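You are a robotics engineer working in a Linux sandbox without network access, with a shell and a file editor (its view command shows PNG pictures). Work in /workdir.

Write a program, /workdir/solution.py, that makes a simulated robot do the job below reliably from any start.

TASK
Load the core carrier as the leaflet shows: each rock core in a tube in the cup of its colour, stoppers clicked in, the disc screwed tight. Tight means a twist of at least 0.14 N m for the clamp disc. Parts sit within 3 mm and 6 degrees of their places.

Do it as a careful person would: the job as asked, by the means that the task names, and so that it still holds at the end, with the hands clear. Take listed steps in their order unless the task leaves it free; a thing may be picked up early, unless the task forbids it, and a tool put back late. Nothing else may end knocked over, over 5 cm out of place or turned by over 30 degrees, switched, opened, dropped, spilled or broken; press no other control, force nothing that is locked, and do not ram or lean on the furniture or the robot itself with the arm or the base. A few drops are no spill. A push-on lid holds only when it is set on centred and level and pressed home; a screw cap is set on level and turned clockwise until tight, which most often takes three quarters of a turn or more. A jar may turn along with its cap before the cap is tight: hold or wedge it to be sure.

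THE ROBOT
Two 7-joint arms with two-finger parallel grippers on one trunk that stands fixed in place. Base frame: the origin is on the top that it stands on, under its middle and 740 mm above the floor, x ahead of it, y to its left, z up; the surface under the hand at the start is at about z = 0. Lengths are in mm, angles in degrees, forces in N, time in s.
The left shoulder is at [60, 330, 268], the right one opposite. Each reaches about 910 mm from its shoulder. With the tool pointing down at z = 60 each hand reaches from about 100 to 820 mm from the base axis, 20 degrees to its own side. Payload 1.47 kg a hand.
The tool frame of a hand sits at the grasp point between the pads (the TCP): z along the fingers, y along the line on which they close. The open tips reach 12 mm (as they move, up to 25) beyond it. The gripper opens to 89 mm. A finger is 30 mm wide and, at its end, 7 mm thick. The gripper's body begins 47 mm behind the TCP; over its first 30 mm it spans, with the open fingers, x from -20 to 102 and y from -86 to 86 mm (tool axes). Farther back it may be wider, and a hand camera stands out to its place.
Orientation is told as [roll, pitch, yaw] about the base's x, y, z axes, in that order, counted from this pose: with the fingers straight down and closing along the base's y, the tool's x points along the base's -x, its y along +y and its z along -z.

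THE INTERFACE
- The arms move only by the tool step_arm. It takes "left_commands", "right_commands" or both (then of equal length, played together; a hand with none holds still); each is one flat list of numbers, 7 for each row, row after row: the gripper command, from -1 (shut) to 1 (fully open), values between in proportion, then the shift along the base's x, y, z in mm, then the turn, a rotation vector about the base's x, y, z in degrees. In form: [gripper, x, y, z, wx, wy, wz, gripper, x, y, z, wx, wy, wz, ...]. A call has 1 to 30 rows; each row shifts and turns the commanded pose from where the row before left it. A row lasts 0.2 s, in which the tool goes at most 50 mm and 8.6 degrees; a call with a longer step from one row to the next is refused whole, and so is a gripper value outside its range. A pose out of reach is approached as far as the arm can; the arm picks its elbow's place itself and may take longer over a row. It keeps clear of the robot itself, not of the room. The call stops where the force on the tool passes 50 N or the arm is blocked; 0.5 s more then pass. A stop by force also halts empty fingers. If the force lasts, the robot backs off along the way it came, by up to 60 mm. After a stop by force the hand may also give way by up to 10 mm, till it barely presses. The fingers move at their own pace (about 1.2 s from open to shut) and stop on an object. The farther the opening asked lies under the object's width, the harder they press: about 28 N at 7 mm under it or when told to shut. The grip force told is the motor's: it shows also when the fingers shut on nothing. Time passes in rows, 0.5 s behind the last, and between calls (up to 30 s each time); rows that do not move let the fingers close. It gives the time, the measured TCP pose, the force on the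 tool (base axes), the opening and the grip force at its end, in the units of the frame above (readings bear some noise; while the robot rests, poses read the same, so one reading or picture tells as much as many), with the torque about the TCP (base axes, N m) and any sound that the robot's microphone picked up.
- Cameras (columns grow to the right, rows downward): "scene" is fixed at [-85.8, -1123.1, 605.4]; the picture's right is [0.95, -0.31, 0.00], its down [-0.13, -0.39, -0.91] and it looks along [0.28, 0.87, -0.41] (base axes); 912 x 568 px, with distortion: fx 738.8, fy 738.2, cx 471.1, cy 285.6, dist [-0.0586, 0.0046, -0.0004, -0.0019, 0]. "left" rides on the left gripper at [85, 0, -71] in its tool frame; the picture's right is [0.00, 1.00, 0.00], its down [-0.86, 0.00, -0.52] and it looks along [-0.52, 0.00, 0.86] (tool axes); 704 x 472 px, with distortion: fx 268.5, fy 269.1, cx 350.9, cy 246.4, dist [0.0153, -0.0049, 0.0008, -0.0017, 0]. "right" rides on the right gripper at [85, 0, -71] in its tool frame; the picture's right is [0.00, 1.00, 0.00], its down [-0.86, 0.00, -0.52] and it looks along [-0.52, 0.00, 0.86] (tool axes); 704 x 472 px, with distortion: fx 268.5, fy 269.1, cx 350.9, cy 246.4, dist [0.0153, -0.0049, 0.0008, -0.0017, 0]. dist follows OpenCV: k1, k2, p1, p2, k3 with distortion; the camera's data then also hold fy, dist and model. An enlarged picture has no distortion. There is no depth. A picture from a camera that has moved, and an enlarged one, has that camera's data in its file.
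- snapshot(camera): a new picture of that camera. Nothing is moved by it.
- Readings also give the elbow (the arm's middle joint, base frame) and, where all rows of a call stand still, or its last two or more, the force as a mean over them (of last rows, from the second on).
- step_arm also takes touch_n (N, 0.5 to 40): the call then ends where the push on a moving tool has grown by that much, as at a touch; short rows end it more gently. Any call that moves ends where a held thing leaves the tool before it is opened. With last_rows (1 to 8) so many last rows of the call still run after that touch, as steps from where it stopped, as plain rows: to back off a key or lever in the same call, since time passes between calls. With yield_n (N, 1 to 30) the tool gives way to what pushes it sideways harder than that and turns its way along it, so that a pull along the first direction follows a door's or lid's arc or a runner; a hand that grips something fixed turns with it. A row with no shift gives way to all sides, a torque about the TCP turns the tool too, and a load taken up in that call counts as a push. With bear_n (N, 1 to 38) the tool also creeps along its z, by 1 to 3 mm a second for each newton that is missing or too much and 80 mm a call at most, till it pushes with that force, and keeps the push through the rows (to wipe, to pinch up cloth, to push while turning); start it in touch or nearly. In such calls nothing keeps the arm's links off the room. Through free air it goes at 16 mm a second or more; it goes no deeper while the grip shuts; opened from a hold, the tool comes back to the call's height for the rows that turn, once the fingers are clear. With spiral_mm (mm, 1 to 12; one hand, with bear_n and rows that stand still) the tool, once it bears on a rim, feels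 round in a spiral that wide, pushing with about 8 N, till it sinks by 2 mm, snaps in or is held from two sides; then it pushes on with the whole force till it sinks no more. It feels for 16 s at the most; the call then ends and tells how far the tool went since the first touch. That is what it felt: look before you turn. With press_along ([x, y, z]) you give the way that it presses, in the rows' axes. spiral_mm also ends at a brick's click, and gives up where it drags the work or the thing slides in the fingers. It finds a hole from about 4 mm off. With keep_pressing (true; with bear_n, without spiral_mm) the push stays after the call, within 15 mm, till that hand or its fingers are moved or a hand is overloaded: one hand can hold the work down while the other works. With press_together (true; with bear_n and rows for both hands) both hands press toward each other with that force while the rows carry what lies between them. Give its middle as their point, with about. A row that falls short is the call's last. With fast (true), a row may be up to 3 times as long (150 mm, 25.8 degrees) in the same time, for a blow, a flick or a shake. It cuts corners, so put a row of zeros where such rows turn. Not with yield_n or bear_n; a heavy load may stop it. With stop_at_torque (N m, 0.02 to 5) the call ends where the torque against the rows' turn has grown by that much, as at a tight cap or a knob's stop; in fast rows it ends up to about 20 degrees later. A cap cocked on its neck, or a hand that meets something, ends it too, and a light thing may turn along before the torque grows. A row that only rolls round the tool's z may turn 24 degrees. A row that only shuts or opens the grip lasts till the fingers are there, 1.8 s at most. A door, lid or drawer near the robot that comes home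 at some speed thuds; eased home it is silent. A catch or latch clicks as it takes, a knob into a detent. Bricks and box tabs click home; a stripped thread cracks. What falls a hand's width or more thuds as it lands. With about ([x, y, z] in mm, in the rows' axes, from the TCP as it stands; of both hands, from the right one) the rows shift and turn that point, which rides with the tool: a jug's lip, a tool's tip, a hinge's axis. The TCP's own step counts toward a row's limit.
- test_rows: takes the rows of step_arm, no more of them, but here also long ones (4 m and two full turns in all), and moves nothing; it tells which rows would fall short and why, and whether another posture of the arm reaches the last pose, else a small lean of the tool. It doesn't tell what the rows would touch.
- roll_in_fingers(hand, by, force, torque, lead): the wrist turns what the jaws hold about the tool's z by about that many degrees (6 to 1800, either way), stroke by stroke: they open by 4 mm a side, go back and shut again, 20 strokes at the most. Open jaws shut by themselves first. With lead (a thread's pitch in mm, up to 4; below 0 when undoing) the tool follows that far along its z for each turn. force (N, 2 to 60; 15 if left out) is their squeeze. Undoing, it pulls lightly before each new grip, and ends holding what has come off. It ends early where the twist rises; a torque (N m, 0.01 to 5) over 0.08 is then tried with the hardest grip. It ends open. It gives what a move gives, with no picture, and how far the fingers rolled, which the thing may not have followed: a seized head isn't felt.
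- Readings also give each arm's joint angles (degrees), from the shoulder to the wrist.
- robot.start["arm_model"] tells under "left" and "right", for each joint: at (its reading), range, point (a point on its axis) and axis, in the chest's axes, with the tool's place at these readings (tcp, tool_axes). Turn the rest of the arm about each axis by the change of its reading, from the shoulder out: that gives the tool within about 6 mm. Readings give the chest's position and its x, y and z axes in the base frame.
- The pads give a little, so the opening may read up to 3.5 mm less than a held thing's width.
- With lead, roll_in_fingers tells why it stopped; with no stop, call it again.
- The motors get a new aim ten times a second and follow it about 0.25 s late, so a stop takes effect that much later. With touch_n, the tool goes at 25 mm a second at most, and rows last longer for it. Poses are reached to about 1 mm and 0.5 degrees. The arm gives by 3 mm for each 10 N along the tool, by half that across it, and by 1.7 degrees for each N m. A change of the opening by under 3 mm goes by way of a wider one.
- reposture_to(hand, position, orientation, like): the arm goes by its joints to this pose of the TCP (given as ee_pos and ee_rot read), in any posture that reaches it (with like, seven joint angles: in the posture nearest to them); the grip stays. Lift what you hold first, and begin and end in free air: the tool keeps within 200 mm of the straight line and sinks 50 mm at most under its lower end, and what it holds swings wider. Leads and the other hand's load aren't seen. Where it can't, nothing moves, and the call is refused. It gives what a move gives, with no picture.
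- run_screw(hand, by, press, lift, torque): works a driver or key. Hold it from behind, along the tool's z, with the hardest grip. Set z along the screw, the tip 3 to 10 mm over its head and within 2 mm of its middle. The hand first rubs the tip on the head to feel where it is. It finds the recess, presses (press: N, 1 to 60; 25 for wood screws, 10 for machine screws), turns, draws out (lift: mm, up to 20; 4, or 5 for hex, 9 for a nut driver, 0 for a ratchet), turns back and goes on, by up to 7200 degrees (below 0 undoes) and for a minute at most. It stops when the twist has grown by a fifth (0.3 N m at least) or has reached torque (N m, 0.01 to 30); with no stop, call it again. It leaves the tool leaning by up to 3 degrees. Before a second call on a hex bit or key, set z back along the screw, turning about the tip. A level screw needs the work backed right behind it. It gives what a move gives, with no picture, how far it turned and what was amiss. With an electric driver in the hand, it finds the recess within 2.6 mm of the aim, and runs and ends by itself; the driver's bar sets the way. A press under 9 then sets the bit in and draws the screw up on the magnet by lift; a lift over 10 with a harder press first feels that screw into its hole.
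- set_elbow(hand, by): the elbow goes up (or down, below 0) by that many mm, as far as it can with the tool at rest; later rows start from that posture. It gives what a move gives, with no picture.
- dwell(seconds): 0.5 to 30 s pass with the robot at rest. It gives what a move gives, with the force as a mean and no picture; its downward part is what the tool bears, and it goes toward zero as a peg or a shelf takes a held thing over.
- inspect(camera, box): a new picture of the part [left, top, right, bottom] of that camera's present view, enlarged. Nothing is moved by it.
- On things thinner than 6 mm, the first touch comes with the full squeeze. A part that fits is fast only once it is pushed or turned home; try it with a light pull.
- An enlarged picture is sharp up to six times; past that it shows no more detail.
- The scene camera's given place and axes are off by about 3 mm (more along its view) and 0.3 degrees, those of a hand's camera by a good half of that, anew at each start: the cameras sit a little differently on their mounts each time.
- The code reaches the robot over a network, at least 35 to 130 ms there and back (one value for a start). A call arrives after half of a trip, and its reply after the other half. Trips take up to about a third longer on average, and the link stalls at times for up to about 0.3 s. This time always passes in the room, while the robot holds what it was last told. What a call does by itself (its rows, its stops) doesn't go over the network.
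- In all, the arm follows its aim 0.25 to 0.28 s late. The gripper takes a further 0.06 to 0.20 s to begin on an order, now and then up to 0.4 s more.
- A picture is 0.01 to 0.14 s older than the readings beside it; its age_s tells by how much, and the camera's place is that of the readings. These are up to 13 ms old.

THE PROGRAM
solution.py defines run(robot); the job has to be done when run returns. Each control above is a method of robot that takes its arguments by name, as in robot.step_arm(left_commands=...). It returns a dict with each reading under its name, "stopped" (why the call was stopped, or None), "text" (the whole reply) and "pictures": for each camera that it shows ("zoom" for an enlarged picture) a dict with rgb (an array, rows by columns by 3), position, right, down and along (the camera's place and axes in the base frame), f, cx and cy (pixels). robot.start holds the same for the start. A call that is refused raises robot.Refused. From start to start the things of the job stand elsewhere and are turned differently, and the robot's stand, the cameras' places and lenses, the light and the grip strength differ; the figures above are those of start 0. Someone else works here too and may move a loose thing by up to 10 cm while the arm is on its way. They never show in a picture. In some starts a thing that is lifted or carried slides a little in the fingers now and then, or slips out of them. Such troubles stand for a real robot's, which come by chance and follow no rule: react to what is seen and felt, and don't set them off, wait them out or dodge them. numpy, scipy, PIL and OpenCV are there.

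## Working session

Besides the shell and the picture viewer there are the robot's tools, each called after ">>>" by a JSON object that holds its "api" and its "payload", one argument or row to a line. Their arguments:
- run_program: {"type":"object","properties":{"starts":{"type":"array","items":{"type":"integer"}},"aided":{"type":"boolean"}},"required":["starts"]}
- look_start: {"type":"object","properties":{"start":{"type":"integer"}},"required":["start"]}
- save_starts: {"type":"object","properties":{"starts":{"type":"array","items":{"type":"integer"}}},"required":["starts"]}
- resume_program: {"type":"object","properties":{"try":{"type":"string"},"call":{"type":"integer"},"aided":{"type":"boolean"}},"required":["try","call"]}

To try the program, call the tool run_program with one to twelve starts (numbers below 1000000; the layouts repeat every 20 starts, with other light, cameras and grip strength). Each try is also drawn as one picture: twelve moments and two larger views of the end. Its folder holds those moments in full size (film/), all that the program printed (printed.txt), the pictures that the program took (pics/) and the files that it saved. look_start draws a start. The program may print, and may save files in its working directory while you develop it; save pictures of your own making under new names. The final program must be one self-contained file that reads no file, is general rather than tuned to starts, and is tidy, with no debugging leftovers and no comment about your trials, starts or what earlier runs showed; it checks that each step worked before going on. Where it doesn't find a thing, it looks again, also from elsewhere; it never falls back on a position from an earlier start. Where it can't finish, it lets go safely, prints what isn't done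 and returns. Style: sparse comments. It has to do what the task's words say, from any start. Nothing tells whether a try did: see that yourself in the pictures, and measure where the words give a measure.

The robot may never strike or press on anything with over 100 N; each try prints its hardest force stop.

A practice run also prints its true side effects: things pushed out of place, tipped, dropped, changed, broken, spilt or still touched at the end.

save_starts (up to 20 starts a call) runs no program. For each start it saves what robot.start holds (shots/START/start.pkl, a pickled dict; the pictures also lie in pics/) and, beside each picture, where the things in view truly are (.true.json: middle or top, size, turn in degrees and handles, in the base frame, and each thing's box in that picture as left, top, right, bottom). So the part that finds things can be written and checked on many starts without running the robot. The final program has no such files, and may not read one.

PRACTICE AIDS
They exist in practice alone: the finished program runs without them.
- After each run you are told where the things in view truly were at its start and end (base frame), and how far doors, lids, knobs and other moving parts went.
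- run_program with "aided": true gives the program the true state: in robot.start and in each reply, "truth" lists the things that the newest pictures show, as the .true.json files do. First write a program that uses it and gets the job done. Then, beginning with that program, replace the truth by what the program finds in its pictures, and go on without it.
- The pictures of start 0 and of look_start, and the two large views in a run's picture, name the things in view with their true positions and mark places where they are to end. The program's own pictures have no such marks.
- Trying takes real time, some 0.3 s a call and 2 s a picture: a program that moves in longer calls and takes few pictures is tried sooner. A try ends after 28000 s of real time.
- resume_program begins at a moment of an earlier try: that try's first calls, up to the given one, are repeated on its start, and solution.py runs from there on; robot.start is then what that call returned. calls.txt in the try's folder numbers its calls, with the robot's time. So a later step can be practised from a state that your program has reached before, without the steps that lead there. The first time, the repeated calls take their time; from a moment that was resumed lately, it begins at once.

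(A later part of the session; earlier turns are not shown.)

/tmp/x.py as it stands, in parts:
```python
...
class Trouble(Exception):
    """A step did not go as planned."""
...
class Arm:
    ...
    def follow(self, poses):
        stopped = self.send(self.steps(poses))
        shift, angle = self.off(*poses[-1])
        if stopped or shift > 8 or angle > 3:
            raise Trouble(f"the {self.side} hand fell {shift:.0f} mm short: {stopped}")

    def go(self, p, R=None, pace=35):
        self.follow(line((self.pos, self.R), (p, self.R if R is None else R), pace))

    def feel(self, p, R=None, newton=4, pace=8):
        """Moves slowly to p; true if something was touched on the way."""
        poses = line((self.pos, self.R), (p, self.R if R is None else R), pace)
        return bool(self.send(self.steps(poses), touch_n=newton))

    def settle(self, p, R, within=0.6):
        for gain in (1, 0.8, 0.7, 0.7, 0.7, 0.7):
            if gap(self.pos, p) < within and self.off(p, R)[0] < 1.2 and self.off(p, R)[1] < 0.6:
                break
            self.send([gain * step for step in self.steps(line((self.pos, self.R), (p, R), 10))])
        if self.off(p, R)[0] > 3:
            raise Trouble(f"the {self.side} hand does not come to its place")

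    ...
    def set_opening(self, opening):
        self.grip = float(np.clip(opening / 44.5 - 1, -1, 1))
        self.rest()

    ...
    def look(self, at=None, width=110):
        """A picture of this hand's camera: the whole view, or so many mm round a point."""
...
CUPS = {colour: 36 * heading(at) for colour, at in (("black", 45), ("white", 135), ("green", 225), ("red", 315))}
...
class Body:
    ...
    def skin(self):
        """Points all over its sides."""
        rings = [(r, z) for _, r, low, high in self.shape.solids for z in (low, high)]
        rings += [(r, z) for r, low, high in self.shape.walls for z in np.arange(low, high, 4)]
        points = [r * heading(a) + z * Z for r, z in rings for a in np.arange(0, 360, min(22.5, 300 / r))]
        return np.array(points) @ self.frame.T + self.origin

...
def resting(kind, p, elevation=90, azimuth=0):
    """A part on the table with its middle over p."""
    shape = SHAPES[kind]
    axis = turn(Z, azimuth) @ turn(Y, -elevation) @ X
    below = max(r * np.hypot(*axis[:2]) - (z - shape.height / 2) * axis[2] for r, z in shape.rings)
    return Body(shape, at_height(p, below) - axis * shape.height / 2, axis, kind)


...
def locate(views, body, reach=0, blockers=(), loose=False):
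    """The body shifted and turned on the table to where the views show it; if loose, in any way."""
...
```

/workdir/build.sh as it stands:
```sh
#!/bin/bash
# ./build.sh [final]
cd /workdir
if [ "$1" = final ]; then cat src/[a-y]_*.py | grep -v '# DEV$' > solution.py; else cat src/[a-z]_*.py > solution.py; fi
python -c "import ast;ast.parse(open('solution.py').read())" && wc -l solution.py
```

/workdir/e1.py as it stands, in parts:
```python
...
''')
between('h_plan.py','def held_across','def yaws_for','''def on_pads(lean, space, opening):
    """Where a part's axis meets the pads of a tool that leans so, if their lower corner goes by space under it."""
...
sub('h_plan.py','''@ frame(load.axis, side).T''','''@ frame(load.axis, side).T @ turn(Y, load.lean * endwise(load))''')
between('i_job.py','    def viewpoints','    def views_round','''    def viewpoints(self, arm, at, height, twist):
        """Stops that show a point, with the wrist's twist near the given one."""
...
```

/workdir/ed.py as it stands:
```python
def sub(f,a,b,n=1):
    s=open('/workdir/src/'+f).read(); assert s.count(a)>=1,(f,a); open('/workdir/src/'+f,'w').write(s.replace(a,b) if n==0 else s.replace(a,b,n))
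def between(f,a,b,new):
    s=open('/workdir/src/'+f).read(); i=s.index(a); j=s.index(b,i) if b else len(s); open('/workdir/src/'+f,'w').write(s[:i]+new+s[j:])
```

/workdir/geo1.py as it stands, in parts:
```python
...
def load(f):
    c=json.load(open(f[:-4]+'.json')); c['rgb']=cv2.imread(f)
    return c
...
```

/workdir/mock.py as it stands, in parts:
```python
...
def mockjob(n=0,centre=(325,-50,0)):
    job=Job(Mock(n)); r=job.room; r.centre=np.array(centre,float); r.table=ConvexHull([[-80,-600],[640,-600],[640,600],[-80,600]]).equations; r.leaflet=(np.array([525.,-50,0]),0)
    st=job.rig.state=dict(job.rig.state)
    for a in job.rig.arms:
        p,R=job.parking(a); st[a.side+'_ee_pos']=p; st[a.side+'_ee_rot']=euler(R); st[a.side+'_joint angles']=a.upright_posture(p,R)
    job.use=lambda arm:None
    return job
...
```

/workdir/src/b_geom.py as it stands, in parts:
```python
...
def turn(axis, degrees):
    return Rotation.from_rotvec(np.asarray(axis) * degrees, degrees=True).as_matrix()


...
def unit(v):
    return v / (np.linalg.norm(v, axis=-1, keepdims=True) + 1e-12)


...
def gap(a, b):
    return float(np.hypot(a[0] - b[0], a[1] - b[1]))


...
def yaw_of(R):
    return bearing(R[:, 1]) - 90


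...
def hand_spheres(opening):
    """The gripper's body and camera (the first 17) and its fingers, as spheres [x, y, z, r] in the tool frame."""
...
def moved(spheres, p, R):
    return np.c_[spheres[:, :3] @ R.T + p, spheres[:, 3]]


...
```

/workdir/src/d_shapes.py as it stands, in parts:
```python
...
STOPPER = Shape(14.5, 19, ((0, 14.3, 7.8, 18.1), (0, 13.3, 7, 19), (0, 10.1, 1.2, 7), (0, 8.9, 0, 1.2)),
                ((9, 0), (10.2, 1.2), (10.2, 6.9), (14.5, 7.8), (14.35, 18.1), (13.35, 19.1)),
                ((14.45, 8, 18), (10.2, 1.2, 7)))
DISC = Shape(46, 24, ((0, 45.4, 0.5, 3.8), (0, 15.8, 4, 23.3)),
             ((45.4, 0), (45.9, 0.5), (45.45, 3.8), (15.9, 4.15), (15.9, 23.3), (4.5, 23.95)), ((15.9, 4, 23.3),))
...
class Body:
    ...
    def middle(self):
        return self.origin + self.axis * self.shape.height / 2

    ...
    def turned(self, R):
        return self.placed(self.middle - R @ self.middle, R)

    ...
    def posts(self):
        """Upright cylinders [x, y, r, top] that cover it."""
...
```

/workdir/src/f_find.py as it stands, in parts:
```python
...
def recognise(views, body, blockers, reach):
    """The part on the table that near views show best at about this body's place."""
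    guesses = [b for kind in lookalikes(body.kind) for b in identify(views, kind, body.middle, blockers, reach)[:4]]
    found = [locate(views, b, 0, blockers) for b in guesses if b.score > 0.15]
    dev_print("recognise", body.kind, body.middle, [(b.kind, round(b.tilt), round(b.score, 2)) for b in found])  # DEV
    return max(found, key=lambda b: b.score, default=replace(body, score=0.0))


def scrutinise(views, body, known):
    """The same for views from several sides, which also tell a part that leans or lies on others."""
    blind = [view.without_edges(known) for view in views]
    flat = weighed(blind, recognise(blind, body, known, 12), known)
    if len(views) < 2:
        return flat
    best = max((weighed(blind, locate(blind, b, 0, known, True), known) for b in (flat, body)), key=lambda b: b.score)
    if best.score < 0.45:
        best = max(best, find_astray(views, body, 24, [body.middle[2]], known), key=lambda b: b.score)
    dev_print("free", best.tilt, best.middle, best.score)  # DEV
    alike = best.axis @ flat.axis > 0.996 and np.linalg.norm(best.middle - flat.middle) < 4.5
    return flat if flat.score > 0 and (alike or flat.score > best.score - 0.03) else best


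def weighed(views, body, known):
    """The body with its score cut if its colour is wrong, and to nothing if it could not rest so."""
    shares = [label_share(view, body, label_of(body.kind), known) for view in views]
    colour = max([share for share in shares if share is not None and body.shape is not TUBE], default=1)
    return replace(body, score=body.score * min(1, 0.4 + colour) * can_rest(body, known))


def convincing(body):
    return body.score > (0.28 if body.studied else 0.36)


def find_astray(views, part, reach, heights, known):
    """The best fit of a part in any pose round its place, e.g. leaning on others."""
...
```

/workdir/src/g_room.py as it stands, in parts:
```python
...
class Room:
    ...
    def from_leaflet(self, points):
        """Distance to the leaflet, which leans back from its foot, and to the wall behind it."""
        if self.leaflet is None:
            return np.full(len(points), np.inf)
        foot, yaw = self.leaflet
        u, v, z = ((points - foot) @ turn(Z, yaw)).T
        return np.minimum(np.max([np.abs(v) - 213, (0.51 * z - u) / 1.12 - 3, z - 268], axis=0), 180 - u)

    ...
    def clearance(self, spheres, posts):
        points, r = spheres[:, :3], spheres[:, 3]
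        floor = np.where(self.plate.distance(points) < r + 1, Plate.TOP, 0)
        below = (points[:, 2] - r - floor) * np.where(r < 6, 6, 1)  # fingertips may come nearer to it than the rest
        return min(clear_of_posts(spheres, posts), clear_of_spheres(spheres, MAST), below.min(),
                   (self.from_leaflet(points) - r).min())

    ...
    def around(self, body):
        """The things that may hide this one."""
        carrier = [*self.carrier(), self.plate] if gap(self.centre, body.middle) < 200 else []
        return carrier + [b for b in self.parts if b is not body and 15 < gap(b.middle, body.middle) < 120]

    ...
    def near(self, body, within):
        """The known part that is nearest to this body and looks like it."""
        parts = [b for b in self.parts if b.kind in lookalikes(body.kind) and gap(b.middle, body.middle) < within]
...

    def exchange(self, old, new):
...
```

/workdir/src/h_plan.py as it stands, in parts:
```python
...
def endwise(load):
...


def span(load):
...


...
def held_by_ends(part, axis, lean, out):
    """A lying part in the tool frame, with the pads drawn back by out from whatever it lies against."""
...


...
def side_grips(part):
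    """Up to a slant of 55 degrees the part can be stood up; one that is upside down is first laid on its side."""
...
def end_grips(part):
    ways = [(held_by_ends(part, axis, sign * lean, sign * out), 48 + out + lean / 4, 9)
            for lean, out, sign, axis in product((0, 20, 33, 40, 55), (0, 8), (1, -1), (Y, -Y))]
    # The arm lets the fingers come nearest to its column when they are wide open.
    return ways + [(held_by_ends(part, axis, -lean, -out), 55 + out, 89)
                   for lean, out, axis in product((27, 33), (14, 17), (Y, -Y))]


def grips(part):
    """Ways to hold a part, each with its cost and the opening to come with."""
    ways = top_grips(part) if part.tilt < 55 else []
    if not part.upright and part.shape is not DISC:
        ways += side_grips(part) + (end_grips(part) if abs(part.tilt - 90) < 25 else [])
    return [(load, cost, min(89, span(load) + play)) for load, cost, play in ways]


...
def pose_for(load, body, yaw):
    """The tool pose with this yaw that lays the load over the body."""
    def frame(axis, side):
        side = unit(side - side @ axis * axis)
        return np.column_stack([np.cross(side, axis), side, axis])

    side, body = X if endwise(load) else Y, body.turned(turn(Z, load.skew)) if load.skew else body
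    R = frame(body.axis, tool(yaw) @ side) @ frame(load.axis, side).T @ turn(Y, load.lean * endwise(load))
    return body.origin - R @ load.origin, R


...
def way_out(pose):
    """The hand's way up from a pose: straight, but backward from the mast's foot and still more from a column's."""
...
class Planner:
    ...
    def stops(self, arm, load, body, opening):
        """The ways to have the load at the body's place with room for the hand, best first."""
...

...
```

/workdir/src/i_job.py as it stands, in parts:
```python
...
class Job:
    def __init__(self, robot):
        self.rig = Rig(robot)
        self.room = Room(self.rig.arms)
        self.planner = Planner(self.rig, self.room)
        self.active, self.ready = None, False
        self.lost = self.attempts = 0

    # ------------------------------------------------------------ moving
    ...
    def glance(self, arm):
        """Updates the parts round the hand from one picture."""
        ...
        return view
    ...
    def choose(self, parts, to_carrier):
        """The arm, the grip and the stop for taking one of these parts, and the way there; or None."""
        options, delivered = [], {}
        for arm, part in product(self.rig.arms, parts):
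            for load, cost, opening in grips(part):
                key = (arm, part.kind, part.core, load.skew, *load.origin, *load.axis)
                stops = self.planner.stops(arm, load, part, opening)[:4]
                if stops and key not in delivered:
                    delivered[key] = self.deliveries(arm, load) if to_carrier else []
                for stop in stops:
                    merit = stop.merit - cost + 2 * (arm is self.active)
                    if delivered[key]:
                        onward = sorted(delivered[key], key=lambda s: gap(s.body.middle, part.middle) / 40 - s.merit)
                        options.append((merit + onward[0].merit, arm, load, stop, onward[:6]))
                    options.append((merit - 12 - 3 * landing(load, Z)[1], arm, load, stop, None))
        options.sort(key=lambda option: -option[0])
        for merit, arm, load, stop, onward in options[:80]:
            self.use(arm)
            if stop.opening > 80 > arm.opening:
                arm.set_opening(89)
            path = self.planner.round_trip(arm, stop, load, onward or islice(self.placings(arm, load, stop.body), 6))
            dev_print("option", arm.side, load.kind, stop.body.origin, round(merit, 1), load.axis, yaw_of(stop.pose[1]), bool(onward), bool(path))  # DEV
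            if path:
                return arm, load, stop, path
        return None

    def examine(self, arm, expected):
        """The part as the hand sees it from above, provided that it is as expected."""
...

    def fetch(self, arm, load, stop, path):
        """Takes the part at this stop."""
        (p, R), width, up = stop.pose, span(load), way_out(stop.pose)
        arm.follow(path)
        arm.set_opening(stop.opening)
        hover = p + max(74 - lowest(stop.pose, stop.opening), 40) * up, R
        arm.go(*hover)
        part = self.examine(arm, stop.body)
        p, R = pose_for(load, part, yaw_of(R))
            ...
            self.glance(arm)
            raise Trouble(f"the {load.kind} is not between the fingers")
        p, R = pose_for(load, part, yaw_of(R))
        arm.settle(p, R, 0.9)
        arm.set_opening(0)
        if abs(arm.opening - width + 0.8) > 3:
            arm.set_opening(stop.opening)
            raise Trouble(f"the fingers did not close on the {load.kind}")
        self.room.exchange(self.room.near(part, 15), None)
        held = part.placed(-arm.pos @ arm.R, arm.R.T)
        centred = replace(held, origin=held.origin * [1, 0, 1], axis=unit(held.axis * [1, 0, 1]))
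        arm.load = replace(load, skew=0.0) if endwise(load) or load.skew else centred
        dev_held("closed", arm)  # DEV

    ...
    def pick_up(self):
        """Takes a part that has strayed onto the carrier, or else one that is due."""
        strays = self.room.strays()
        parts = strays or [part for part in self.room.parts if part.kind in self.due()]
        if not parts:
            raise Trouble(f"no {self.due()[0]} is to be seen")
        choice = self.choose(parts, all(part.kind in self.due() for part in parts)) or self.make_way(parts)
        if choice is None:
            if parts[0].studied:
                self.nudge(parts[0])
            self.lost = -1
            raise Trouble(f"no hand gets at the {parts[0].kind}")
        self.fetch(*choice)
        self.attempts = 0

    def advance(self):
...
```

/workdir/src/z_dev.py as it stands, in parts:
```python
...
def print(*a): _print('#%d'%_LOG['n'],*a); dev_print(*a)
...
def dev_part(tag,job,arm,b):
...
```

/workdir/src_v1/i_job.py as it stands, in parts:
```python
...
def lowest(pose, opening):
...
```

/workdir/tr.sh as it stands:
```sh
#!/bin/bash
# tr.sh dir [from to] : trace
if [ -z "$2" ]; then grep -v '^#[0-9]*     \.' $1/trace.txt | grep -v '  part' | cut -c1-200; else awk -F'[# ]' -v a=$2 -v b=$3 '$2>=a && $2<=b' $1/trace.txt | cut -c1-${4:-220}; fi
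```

```bash
cd /workdir; ./tr.sh runs/045_start61 | grep "push\|astray\|free\|recognise\|hover\|down " | head -24 | cut -c1-190; ./tr.sh runs/045_start61 1062 1073 190 | grep "step_a"; grep "room" runs/045_start61/trace.txt | tail -1; ls runs/045_start61/pics | grep png | sed -n '1,24p' | tr '\n' ' '; cat t7.py
```

```text
#1067 push left [477.45 162.91  33.  ] [-24.  35. 142.] [ -7.81 -44.32   0.  ] 14.08 True
#1090 recognise stopper [481.29  89.05  13.2 ] [('stopper', 58, 0.07)]
#1090 astray stopper [([487.0, 116.0, 13.0], 57, np.float64(0.67)), ([487.0, 114.0, 12.0], 7, np.float64(0.42)), ([488.0, 111.0, 17.0], 124, np.float64(0.35)), ([487.0, 114.0, 12.0], 11, np.
#1090 free 56.52 [487.3  116.28  13.14] 0.67
#1135 push left [477.21 154.68  33.  ] [-24.  35. 142.] [ -7.81 -44.32   0.  ] 15.16 True
#1158 recognise stopper [481.05  80.82  13.14] [('stopper', 58, 0.59), ('stopper', 0, 0.32), ('stopper', 58, 0.27), ('stopper', 90, 0.21)]
#1158 free 54.87 [487.93  89.67  12.58] 0.69
#1203 push left [477.71 128.05  32.69] [  0.  42. 180.] [ -7.81 -44.32   0.  ] 15.57 True
#1226 recognise stopper [481.55  54.19  13.2 ] []
#1226 astray stopper [([489.0, 85.0, 13.0], 57, np.float64(0.67)), ([490.0, 84.0, 11.0], 20, np.float64(0.38)), ([491.0, 80.0, 16.0], 123, np.float64(0.35)), ([490.0, 82.0, 12.0], 13, np.flo
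#1226 free 57.01 [488.97  85.09  13.  ] 0.67
#1270 push left [483.3  132.47  33.12] [-13.  40. 115.] [ -7.81 -44.32   0.  ] 14.25 False
#1270 push left [478.88 123.5   33.  ] [  24.   35. -142.] [ -7.81 -44.32   0.  ] 12.77 False
#1271 push left [478.88 123.5   32.69] [ -0. -42.   0.] [ -7.81 -44.32   0.  ] 11.40 True
#1295 recognise stopper [482.72  49.64  13.  ] [('stopper', 90, 0.06)]
#1295 astray stopper [([493.0, 77.0, 12.0], 21, np.float64(0.38)), ([493.0, 73.0, 16.0], 124, np.float64(0.37)), ([492.0, 77.0, 12.0], 10, np.float64(0.37)), ([492.0, 76.0, 12.0], 11, np.flo
#1295 free 20.67 [492.83  77.05  11.63] 0.38
#1345 hover stopper [494.63  79.31   2.74] 0.31 stopper err [-1.42 -1.27  1.28]
#1350 down stopper [494.79  79.63   2.74] 0.20 stopper err [-1.47 -1.05  1.4 ]
#1365 hover stopper [495.19  79.08   2.74] 0.31 stopper err [-1.67 -1.18  1.37]
#1370 down stopper [495.14  79.08   2.74] 0.19 stopper err [-1.58 -1.33  1.44]
#1382 hover stopper [495.6   78.82   2.74] 0.32 stopper err [-1.83 -1.15  1.51]
#1387 down stopper [495.46  78.27   2.74] 0.16 stopper err [-1.79 -1.9   1.4 ]
#1399 hover stopper [495.67  78.63   2.74] 0.31 stopper err [-1.91 -1.31  1.55]
#1062     . step_a r 1  1248.10 [ 330.5 -101.5  260.3] [ 0.1 35.   0.1] F [-0.4 -0.5  0.5] 89.1 [  -8    2   37  111   16   99 -153]  
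#1065     . step_a r 18  1256.40 [ 293.1 -564.2  301. ] [  0.1  -0.1 -65.1] F [-0.1 -0.3 -0.5] 89.1 [ -43  -29   -2  132   -1   77 -159]  
#1068     . step_a l 19  1261.80 [478.1 162.6 100.1] [-24.2  35.5 142.1] F [ 0.5  0.3 -0.1] 88.7 [ -69  -34  109  139  137    0 -115]  
#1069     . step_a l 1  1263.70 [478.2 162.2 100.2] [-24.1  35.5 142.3] F [ 0.   0.2 -0.2] 0.1 [ -69  -34  109  139  137    0 -115]  
#1070     . step_a l 9 {'touch_n': 4} 1267.00 [476.6 162.9  32.4] [-24.1  35.5 142.3] F [-0.3 -0.8  0.2] 0.1 [ -74  -50  117  138  147   12 -113]  
#1071     . step_a l 12 {'touch_n': 4} 1269.70 [472.2 134.   33.6] [-24.1  35.5 142.3] F [0.  1.2 0.9] 0.1 [ -73  -49  119  135  146    7 -110] stopped in row 10 (left hand): the force on th
#1072     . step_a l 2 {'touch_n': 4} 1270.70 [472.4 138.4  40.7] [-24.1  35.5 142.4] F [0.2 0.1 0.2] 0.1 [ -73  -48  118  136  145    7 -111]  
#1073     . step_a l 6  1272.50 [473.4 138.8 230. ] [-24.4  35.6 141.9] F [ 0.3  0.5 -0.6] 0.1 [ -36   -7   80  128  133  -30 -128]  
#1336 room [324.98 -49.67   0.  ] 0.09 (array([510. , -17.5,   0. ]), np.float64(1.0))
1080_zoom.png 1090_left.png 1094_left.png 1100_left.png 1104_left.png 1114_right.png 1118_right.png 1122_right.png 1126_right.png 1144_zoom.png 1149_zoom.png 1154_zoom.png 1161_left.png 1165_left.png 1169_left.png 1174_left.png 1184_right.png 1188_right.png 1192_right.png 1196_right.png 1213_zoom.png 1218_zoom.png 1224_zoom.png 1231_left.png from vt import *
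d=sys.argv[1]; ns=[int(a) for a in sys.argv[2:]]
ims=[]
for n in ns:
    v=view_at(d,n); im=bgr(v); cv2.putText(im,str(v.meta['n']),(5,25),0,0.8,(255,255,255),2); ims.append(im)
sheet(ims,3 if len(ims)>4 else 2,w=620 if len(ims)>4 else 800)
```

```bash
cd /workdir && sed -n 40,70p src/d_shapes.py; sed -n 100,133p src/d_shapes.py; python - <<'E'
from ed import *
sub('f_find.py','''        best = max(best, find_astray(views, body, 24, [body.middle[2]], known), key=lambda b: b.score)
''','''        best = max(best, find_astray(views, body, 24, [body.middle[2]], known), key=lambda b: b.score)
        flat = max(flat, weighed(blind, recognise(blind, best, known, 8), known), key=lambda b: b.score)
''')
between('i_job.py','    def fetch(self','        self.room.exchange(self.room.near(part, 15), None)','''    def back_off(self, arm, hover, part, why):
        """Lifts the hand from a part that it could not take, and has that part looked at anew."""
        arm.go(*hover)
        for known in self.room.parts:
            if gap(known.middle, part.middle) < 15 and not known.core:
                known.studied = False
        self.glance(arm)
        raise Trouble(why)

    def fetch(self, arm, load, stop, path):
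        """Takes the part at this stop."""
        (p, R), width, up = stop.pose, span(load), way_out(stop.pose)
        arm.follow(path)
        arm.set_opening(stop.opening)
        hover = p + max(74 - lowest(stop.pose, stop.opening), 40) * up, R
        arm.go(*hover)
        part = self.examine(arm, stop.body)
        p, R = pose_for(load, part, yaw_of(R))
        if self.room.clearance(moved(hand_spheres(stop.opening), p, R), self.room.posts(part)) < 0.5:
            raise Trouble(f"something is too near the {load.kind}")
        arm.settle(p + (arm.pos[2] - p[2]) * up, R, 1.5)
        if arm.feel(p, R, 5):
            self.back_off(arm, hover, part, f"the fingers met something at the {load.kind}")
        arm.settle(p, R, 1.0)
        part = locate([arm.look(part.middle, 130 if load.shape is DISC else 95)], part, 3, self.room.around(part))
        dev_part("down", self, arm, part)  # DEV
        if not convincing(part):
            self.back_off(arm, hover, part, f"the {load.kind} is not between the fingers")
        p, R = pose_for(load, part, yaw_of(R))
        arm.settle(p, R, 0.9)
        arm.set_opening(0)
        if abs(arm.opening - width + 0.8) > 3:
            arm.set_opening(stop.opening)
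            self.back_off(arm, hover, part, f"the fingers did not close on the {load.kind}")
''')
sub('i_job.py','''        self.lost = self.attempts = 0
''','''        self.lost = self.attempts = self.setbacks = 0
''')
sub('i_job.py','''                    merit = stop.merit - cost + 2 * (arm is self.active)
''','''                    merit = stop.merit - cost + 2 * (arm is self.active) + self.planner.dice.normal(0, spread)
''')
sub('i_job.py','''        options, delivered = [], {}
''','''        options, delivered = [], {}
        spread = np.clip(self.setbacks - 1, 0, 6)  # grips that keep failing give way to others
''')
sub('i_job.py','''        self.fetch(*choice)
        self.attempts = 0
''','''        self.setbacks += 1
        self.fetch(*choice)
        self.attempts = self.setbacks = 0
''')
sub('h_plan.py','''    side, body = X if endwise(load) else Y, body.turned(turn(Z, load.skew)) if load.skew else body
''','''    side, body = X if endwise(load) else Y, body.turned(turn(Z, load.skew)) if load.skew else body
    if endwise(load) and body.tilt < 65:  # the squeeze lays it level
        body = body.turned(turn(unit(np.cross(Z, body.axis)), 90 - body.tilt))
''')
sub('h_plan.py','''(end_grips(part) if abs(part.tilt - 90) < 25 else [])''','''(end_grips(part) if 65 - 12 * (part.shape is STOPPER) < part.tilt < 115 else [])''')
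E
```

```text
    detail: float = 1.0  # pixels to a mm in the picture that showed it
    studied: bool = False  # seen from near and from several sides
    core: str = ""  # the colour of the core inside a tube
    lean: float = 0.0  # of the tool round a part that it holds by the ends
    skew: float = 0.0  # by which the closing fingers will turn it on the table

    @property
    def upright(self):
        return self.axis[2] > 0.9

    @property
    def tilt(self):
        return np.degrees(np.arccos(self.axis[2].clip(-1, 1)))

    @property
    def middle(self):
        return self.origin + self.axis * self.shape.height / 2

    @property
    def frame(self):
        side = unit(np.cross(self.axis, X if abs(self.axis[0]) < 0.8 else Y))
        return np.column_stack([np.cross(side, self.axis), side, self.axis])

    def placed(self, p, R=np.eye(3)):
        return replace(self, origin=R @ self.origin + p, axis=R @ self.axis)

    def turned(self, R):
        return self.placed(self.middle - R @ self.middle, R)

    def spheres(self):
        r, h = self.shape.radius, self.shape.height
        """How deep these points lie in it; below zero outside."""
        p = (points - self.origin) @ self.frame
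        r, z = np.hypot(p[:, 0], p[:, 1]), p[:, 2]
        solids = self.shape.solids + ((0, 13.8, 0, 46),) * (self.shape is TUBE)
        return np.max([np.min([outer - r, r - inner if inner else outer - r, z - low, high - z], axis=0)
                       for inner, outer, low, high in solids], axis=0)

    def skin(self):
        """Points all over its sides."""
        rings = [(r, z) for _, r, low, high in self.shape.solids for z in (low, high)]
        rings += [(r, z) for r, low, high in self.shape.walls for z in np.arange(low, high, 4)]
        points = [r * heading(a) + z * Z for r, z in rings for a in np.arange(0, 360, min(22.5, 300 / r))]
        return np.array(points) @ self.frame.T + self.origin

    def edges(self, eye, spacing):
        """Points and tangents of all its edges and of its sides' outline as seen from eye."""
        points, tangents = [], []
        for r, z in self.shape.rings:
            a = np.linspace(0, 2 * np.pi, int(2 * np.pi * r / spacing), endpoint=False)
            points.append(np.c_[r * np.cos(a), r * np.sin(a), np.full(len(a), z)])
            tangents.append(np.c_[-np.sin(a), np.cos(a), 0 * a])
        e = (eye - self.origin) @ self.frame
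        for r, low, high in self.shape.walls:
            if np.hypot(*e[:2]) > 1.2 * r:
                for s in (-1, 1):
                    at = r * heading(bearing(e) + s * np.degrees(np.arccos(r / np.hypot(*e[:2]))))
                    z = np.arange(low + 1, high, spacing * np.linalg.norm(e) / np.hypot(*e[:2]))
                    points.append(at + z[:, None] * Z)
                    tangents.append(np.tile(Z, (len(z), 1)))
        if not points:
            return np.zeros((0, 3)), np.zeros((0, 3))
        return np.vstack(points) @ self.frame.T + self.origin, np.vstack(tangents) @ self.frame.T
```

```bash
cd /workdir && python - <<'E'
from ed import *
sub('h_plan.py','''    ways = [(held_by_ends(part, axis, sign * lean, sign * out), 48 + out + lean / 4, 9)
''','''    ways = [(held_by_ends(part, axis, sign * lean, sign * out), 48 + out + lean / 4, 9 + 24 * abs(part.axis[2]))
''')
sub('h_plan.py','''        ways += side_grips(part) + (end_grips(part) if 65 - 12 * (part.shape is STOPPER) < part.tilt < 115 else [])
''','''        level = abs(part.tilt - 90) < (37 if part.shape is STOPPER else 25)
        ways += side_grips(part) + (end_grips(part) if level else [])
''')
E
cat > t20.py <<'E'
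from mock import *
job=mockjob(); r=job.room; r.leaflet=(np.array([510.,-17,0]),0)
for kind,el in (('stopper',32),('stopper',0),('stopper',-90),('stopper',90),('red',0),('tube',0)):
    for d in (16,23,32,45):
        row=''
        for az in range(0,360 if abs(el)!=90 else 1,30):
            b=resting(kind,np.array([510-d,124,0.]),el,az); 
            if (r.from_leaflet(b.skin())<-3).any(): row+=' '; continue
            r.parts=[b]; r.filled=dict.fromkeys(CUPS,{'tube':0,'stopper':2}.get(kind,1))
            row+='+' if any(job.planner.stops(a,l,b,o) for a in job.rig.arms for l,_,o in grips(b)) else '-'
        print(kind,el,d,row)
E
python t20.py
```

```text
stopper 32 16 +-+++++++++-
stopper 32 23 ++++++++++++
stopper 32 32 ++++++++++++
stopper 32 45 ++++++++++++
stopper 0 16 +-+++++++++-
stopper 0 23 ++++++++++++
stopper 0 32 ++++++++++++
stopper 0 45 ++++++++++++
stopper -90 16 +
stopper -90 23 +
stopper -90 32 +
stopper -90 45 +
stopper 90 16 +
stopper 90 23 +
stopper 90 32 +
stopper 90 45 +
red 0 16   +++   +++ 
red 0 23 ++++++++++++
red 0 32 ++++++++++++
red 0 45 ++++++++++++
tube 0 16    +     +  
tube 0 23   +++   +++ 
tube 0 32 ++++++++++++
tube 0 45 ++++++++++++
```

```bash
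cd /workdir; python - <<'E'
s=open('/workdir/src/z_dev.py').read()
print('setbacks' in s)
E
./build.sh && echo "def run(robot): finish(resumed(robot,'044_start61',1017))" >> solution.py
```

```text
False
2109 solution.py
```

>>> {"api": "resume_program", "payload": {
  "try": "044_start61",
  "call": 1017,
  "aided": true
}}

```text
start 61: the program ran to its end; ended at 1528 s after 197 calls; force stops 0; side effects: none; picture: runs/046_start61/film.png
truly, at the start (base frame, mm): core tube middle [164.0, -70.0, 29.0], turned -167.0 degrees; red rock core middle [245.0, -183.0, 22.0], turned -169.0 degrees; core tube middle [246.0, -3.0, 29.0], turned 34.0 degrees; black rock core middle [358.0, -170.0, 22.0], turned -143.0 degrees; core tube middle [413.0, -14.0, 29.0], turned -92.0 degrees; white rock core middle [401.0, 29.0, 22.0], turned 111.0 degrees; core tube middle [441.0, -79.0, 29.0], turned -16.0 degrees; green rock core middle [51.0, -90.0, 22.0], turned -103.0 degrees; tube stopper middle [151.0, 0.0, 10.0], turned -174.0 degrees; tube stopper middle [89.0, 102.0, 10.0], turned 41.0 degrees; tube stopper middle [282.0, 126.0, 10.0], turned -64.0 degrees; tube stopper middle [458.0, -168.0, 10.0], turned 141.0 degrees; clamp disc middle [511.0, -319.0, 12.0], turned 54.0 degrees; core carrier leaflet middle [604.0, -17.0, 133.0], turned -89.0 degrees
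truly, at the end (base frame, mm): core tube middle [350.0, -24.0, 35.0], turned 163.0 degrees; red rock core middle [350.0, -75.0, 32.0], turned 132.0 degrees; core tube middle [299.0, -25.0, 35.0], turned 112.0 degrees; black rock core middle [350.0, -24.0, 32.0], turned -121.0 degrees; core tube middle [351.0, -75.0, 35.0], turned 149.0 degrees; white rock core middle [300.0, -24.0, 32.0], turned 171.0 degrees; core tube middle [300.0, -75.0, 35.0], turned -2.0 degrees; green rock core middle [300.0, -75.0, 32.0], turned -160.0 degrees; tube stopper middle [299.0, -25.0, 67.0], turned -33.0 degrees; tube stopper middle [350.0, -24.0, 67.0], turned 56.0 degrees; tube stopper middle [351.0, -75.0, 67.0], turned -64.0 degrees; tube stopper middle [300.0, -75.0, 67.0], turned 161.0 degrees; clamp disc middle [325.0, -50.0, 88.0], turned 107.0 degrees
#1113 STUDY stopper [435. 125.  15.] tilt 90 0.62 stopper err [ 0.5 -0.2  0.5] 90
#1214 []
#1214 END {'black': 3, 'white': 3, 'green': 3, 'red': 3} True 1527.7 cpu 17
```

```bash
cd /workdir && ls && ls src && cat build.sh && wc -l src/*
```

```text
all_truth.txt
best_dev_1.py
best_dev_2.py
best_dev_3.py
build.sh
col1.py
e1.py
ed.py
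ends.py
ex_118.py
ex_118b.py
ex_col.py
ex_cov.py
ex_cov2.py
ex_data.py
ex_end.py
ex_reach.py
ex_skew.py
exlib.py
final_1.py
final_2.py
geo1.py
kin1.py
maps.py
mock.py
o1.txt
o2.txt
pics
runs
shots
slips.py
solution.py
src
src_v1
start0
t0.py
t1.py
t10.py
t11.py
t12.py
t13.py
t14.py
t15.py
t16.py
t17.py
t18.py
t19.py
t2.py
t20.py
t3.py
t4.py
t5.py
t6.py
t7.py
t8.py
t9.py
tr.sh
vt.py
a_head.py
b_geom.py
c_arm.py
d_shapes.py
e_view.py
f_find.py
g_room.py
h_plan.py
i_job.py
z_dev.py
#!/bin/bash
# ./build.sh [final]
cd /workdir
if [ "$1" = final ]; then cat src/[a-y]_*.py | grep -v '# DEV$' > solution.py; else cat src/[a-z]_*.py > solution.py; fi
python -c "import ast;ast.parse(open('solution.py').read())" && wc -l solution.py
    13 src/a_head.py
   106 src/b_geom.py
   218 src/c_arm.py
   191 src/d_shapes.py
   235 src/e_view.py
   242 src/f_find.py
   125 src/g_room.py
   276 src/h_plan.py
   611 src/i_job.py
    92 src/z_dev.py
  2109 total
```

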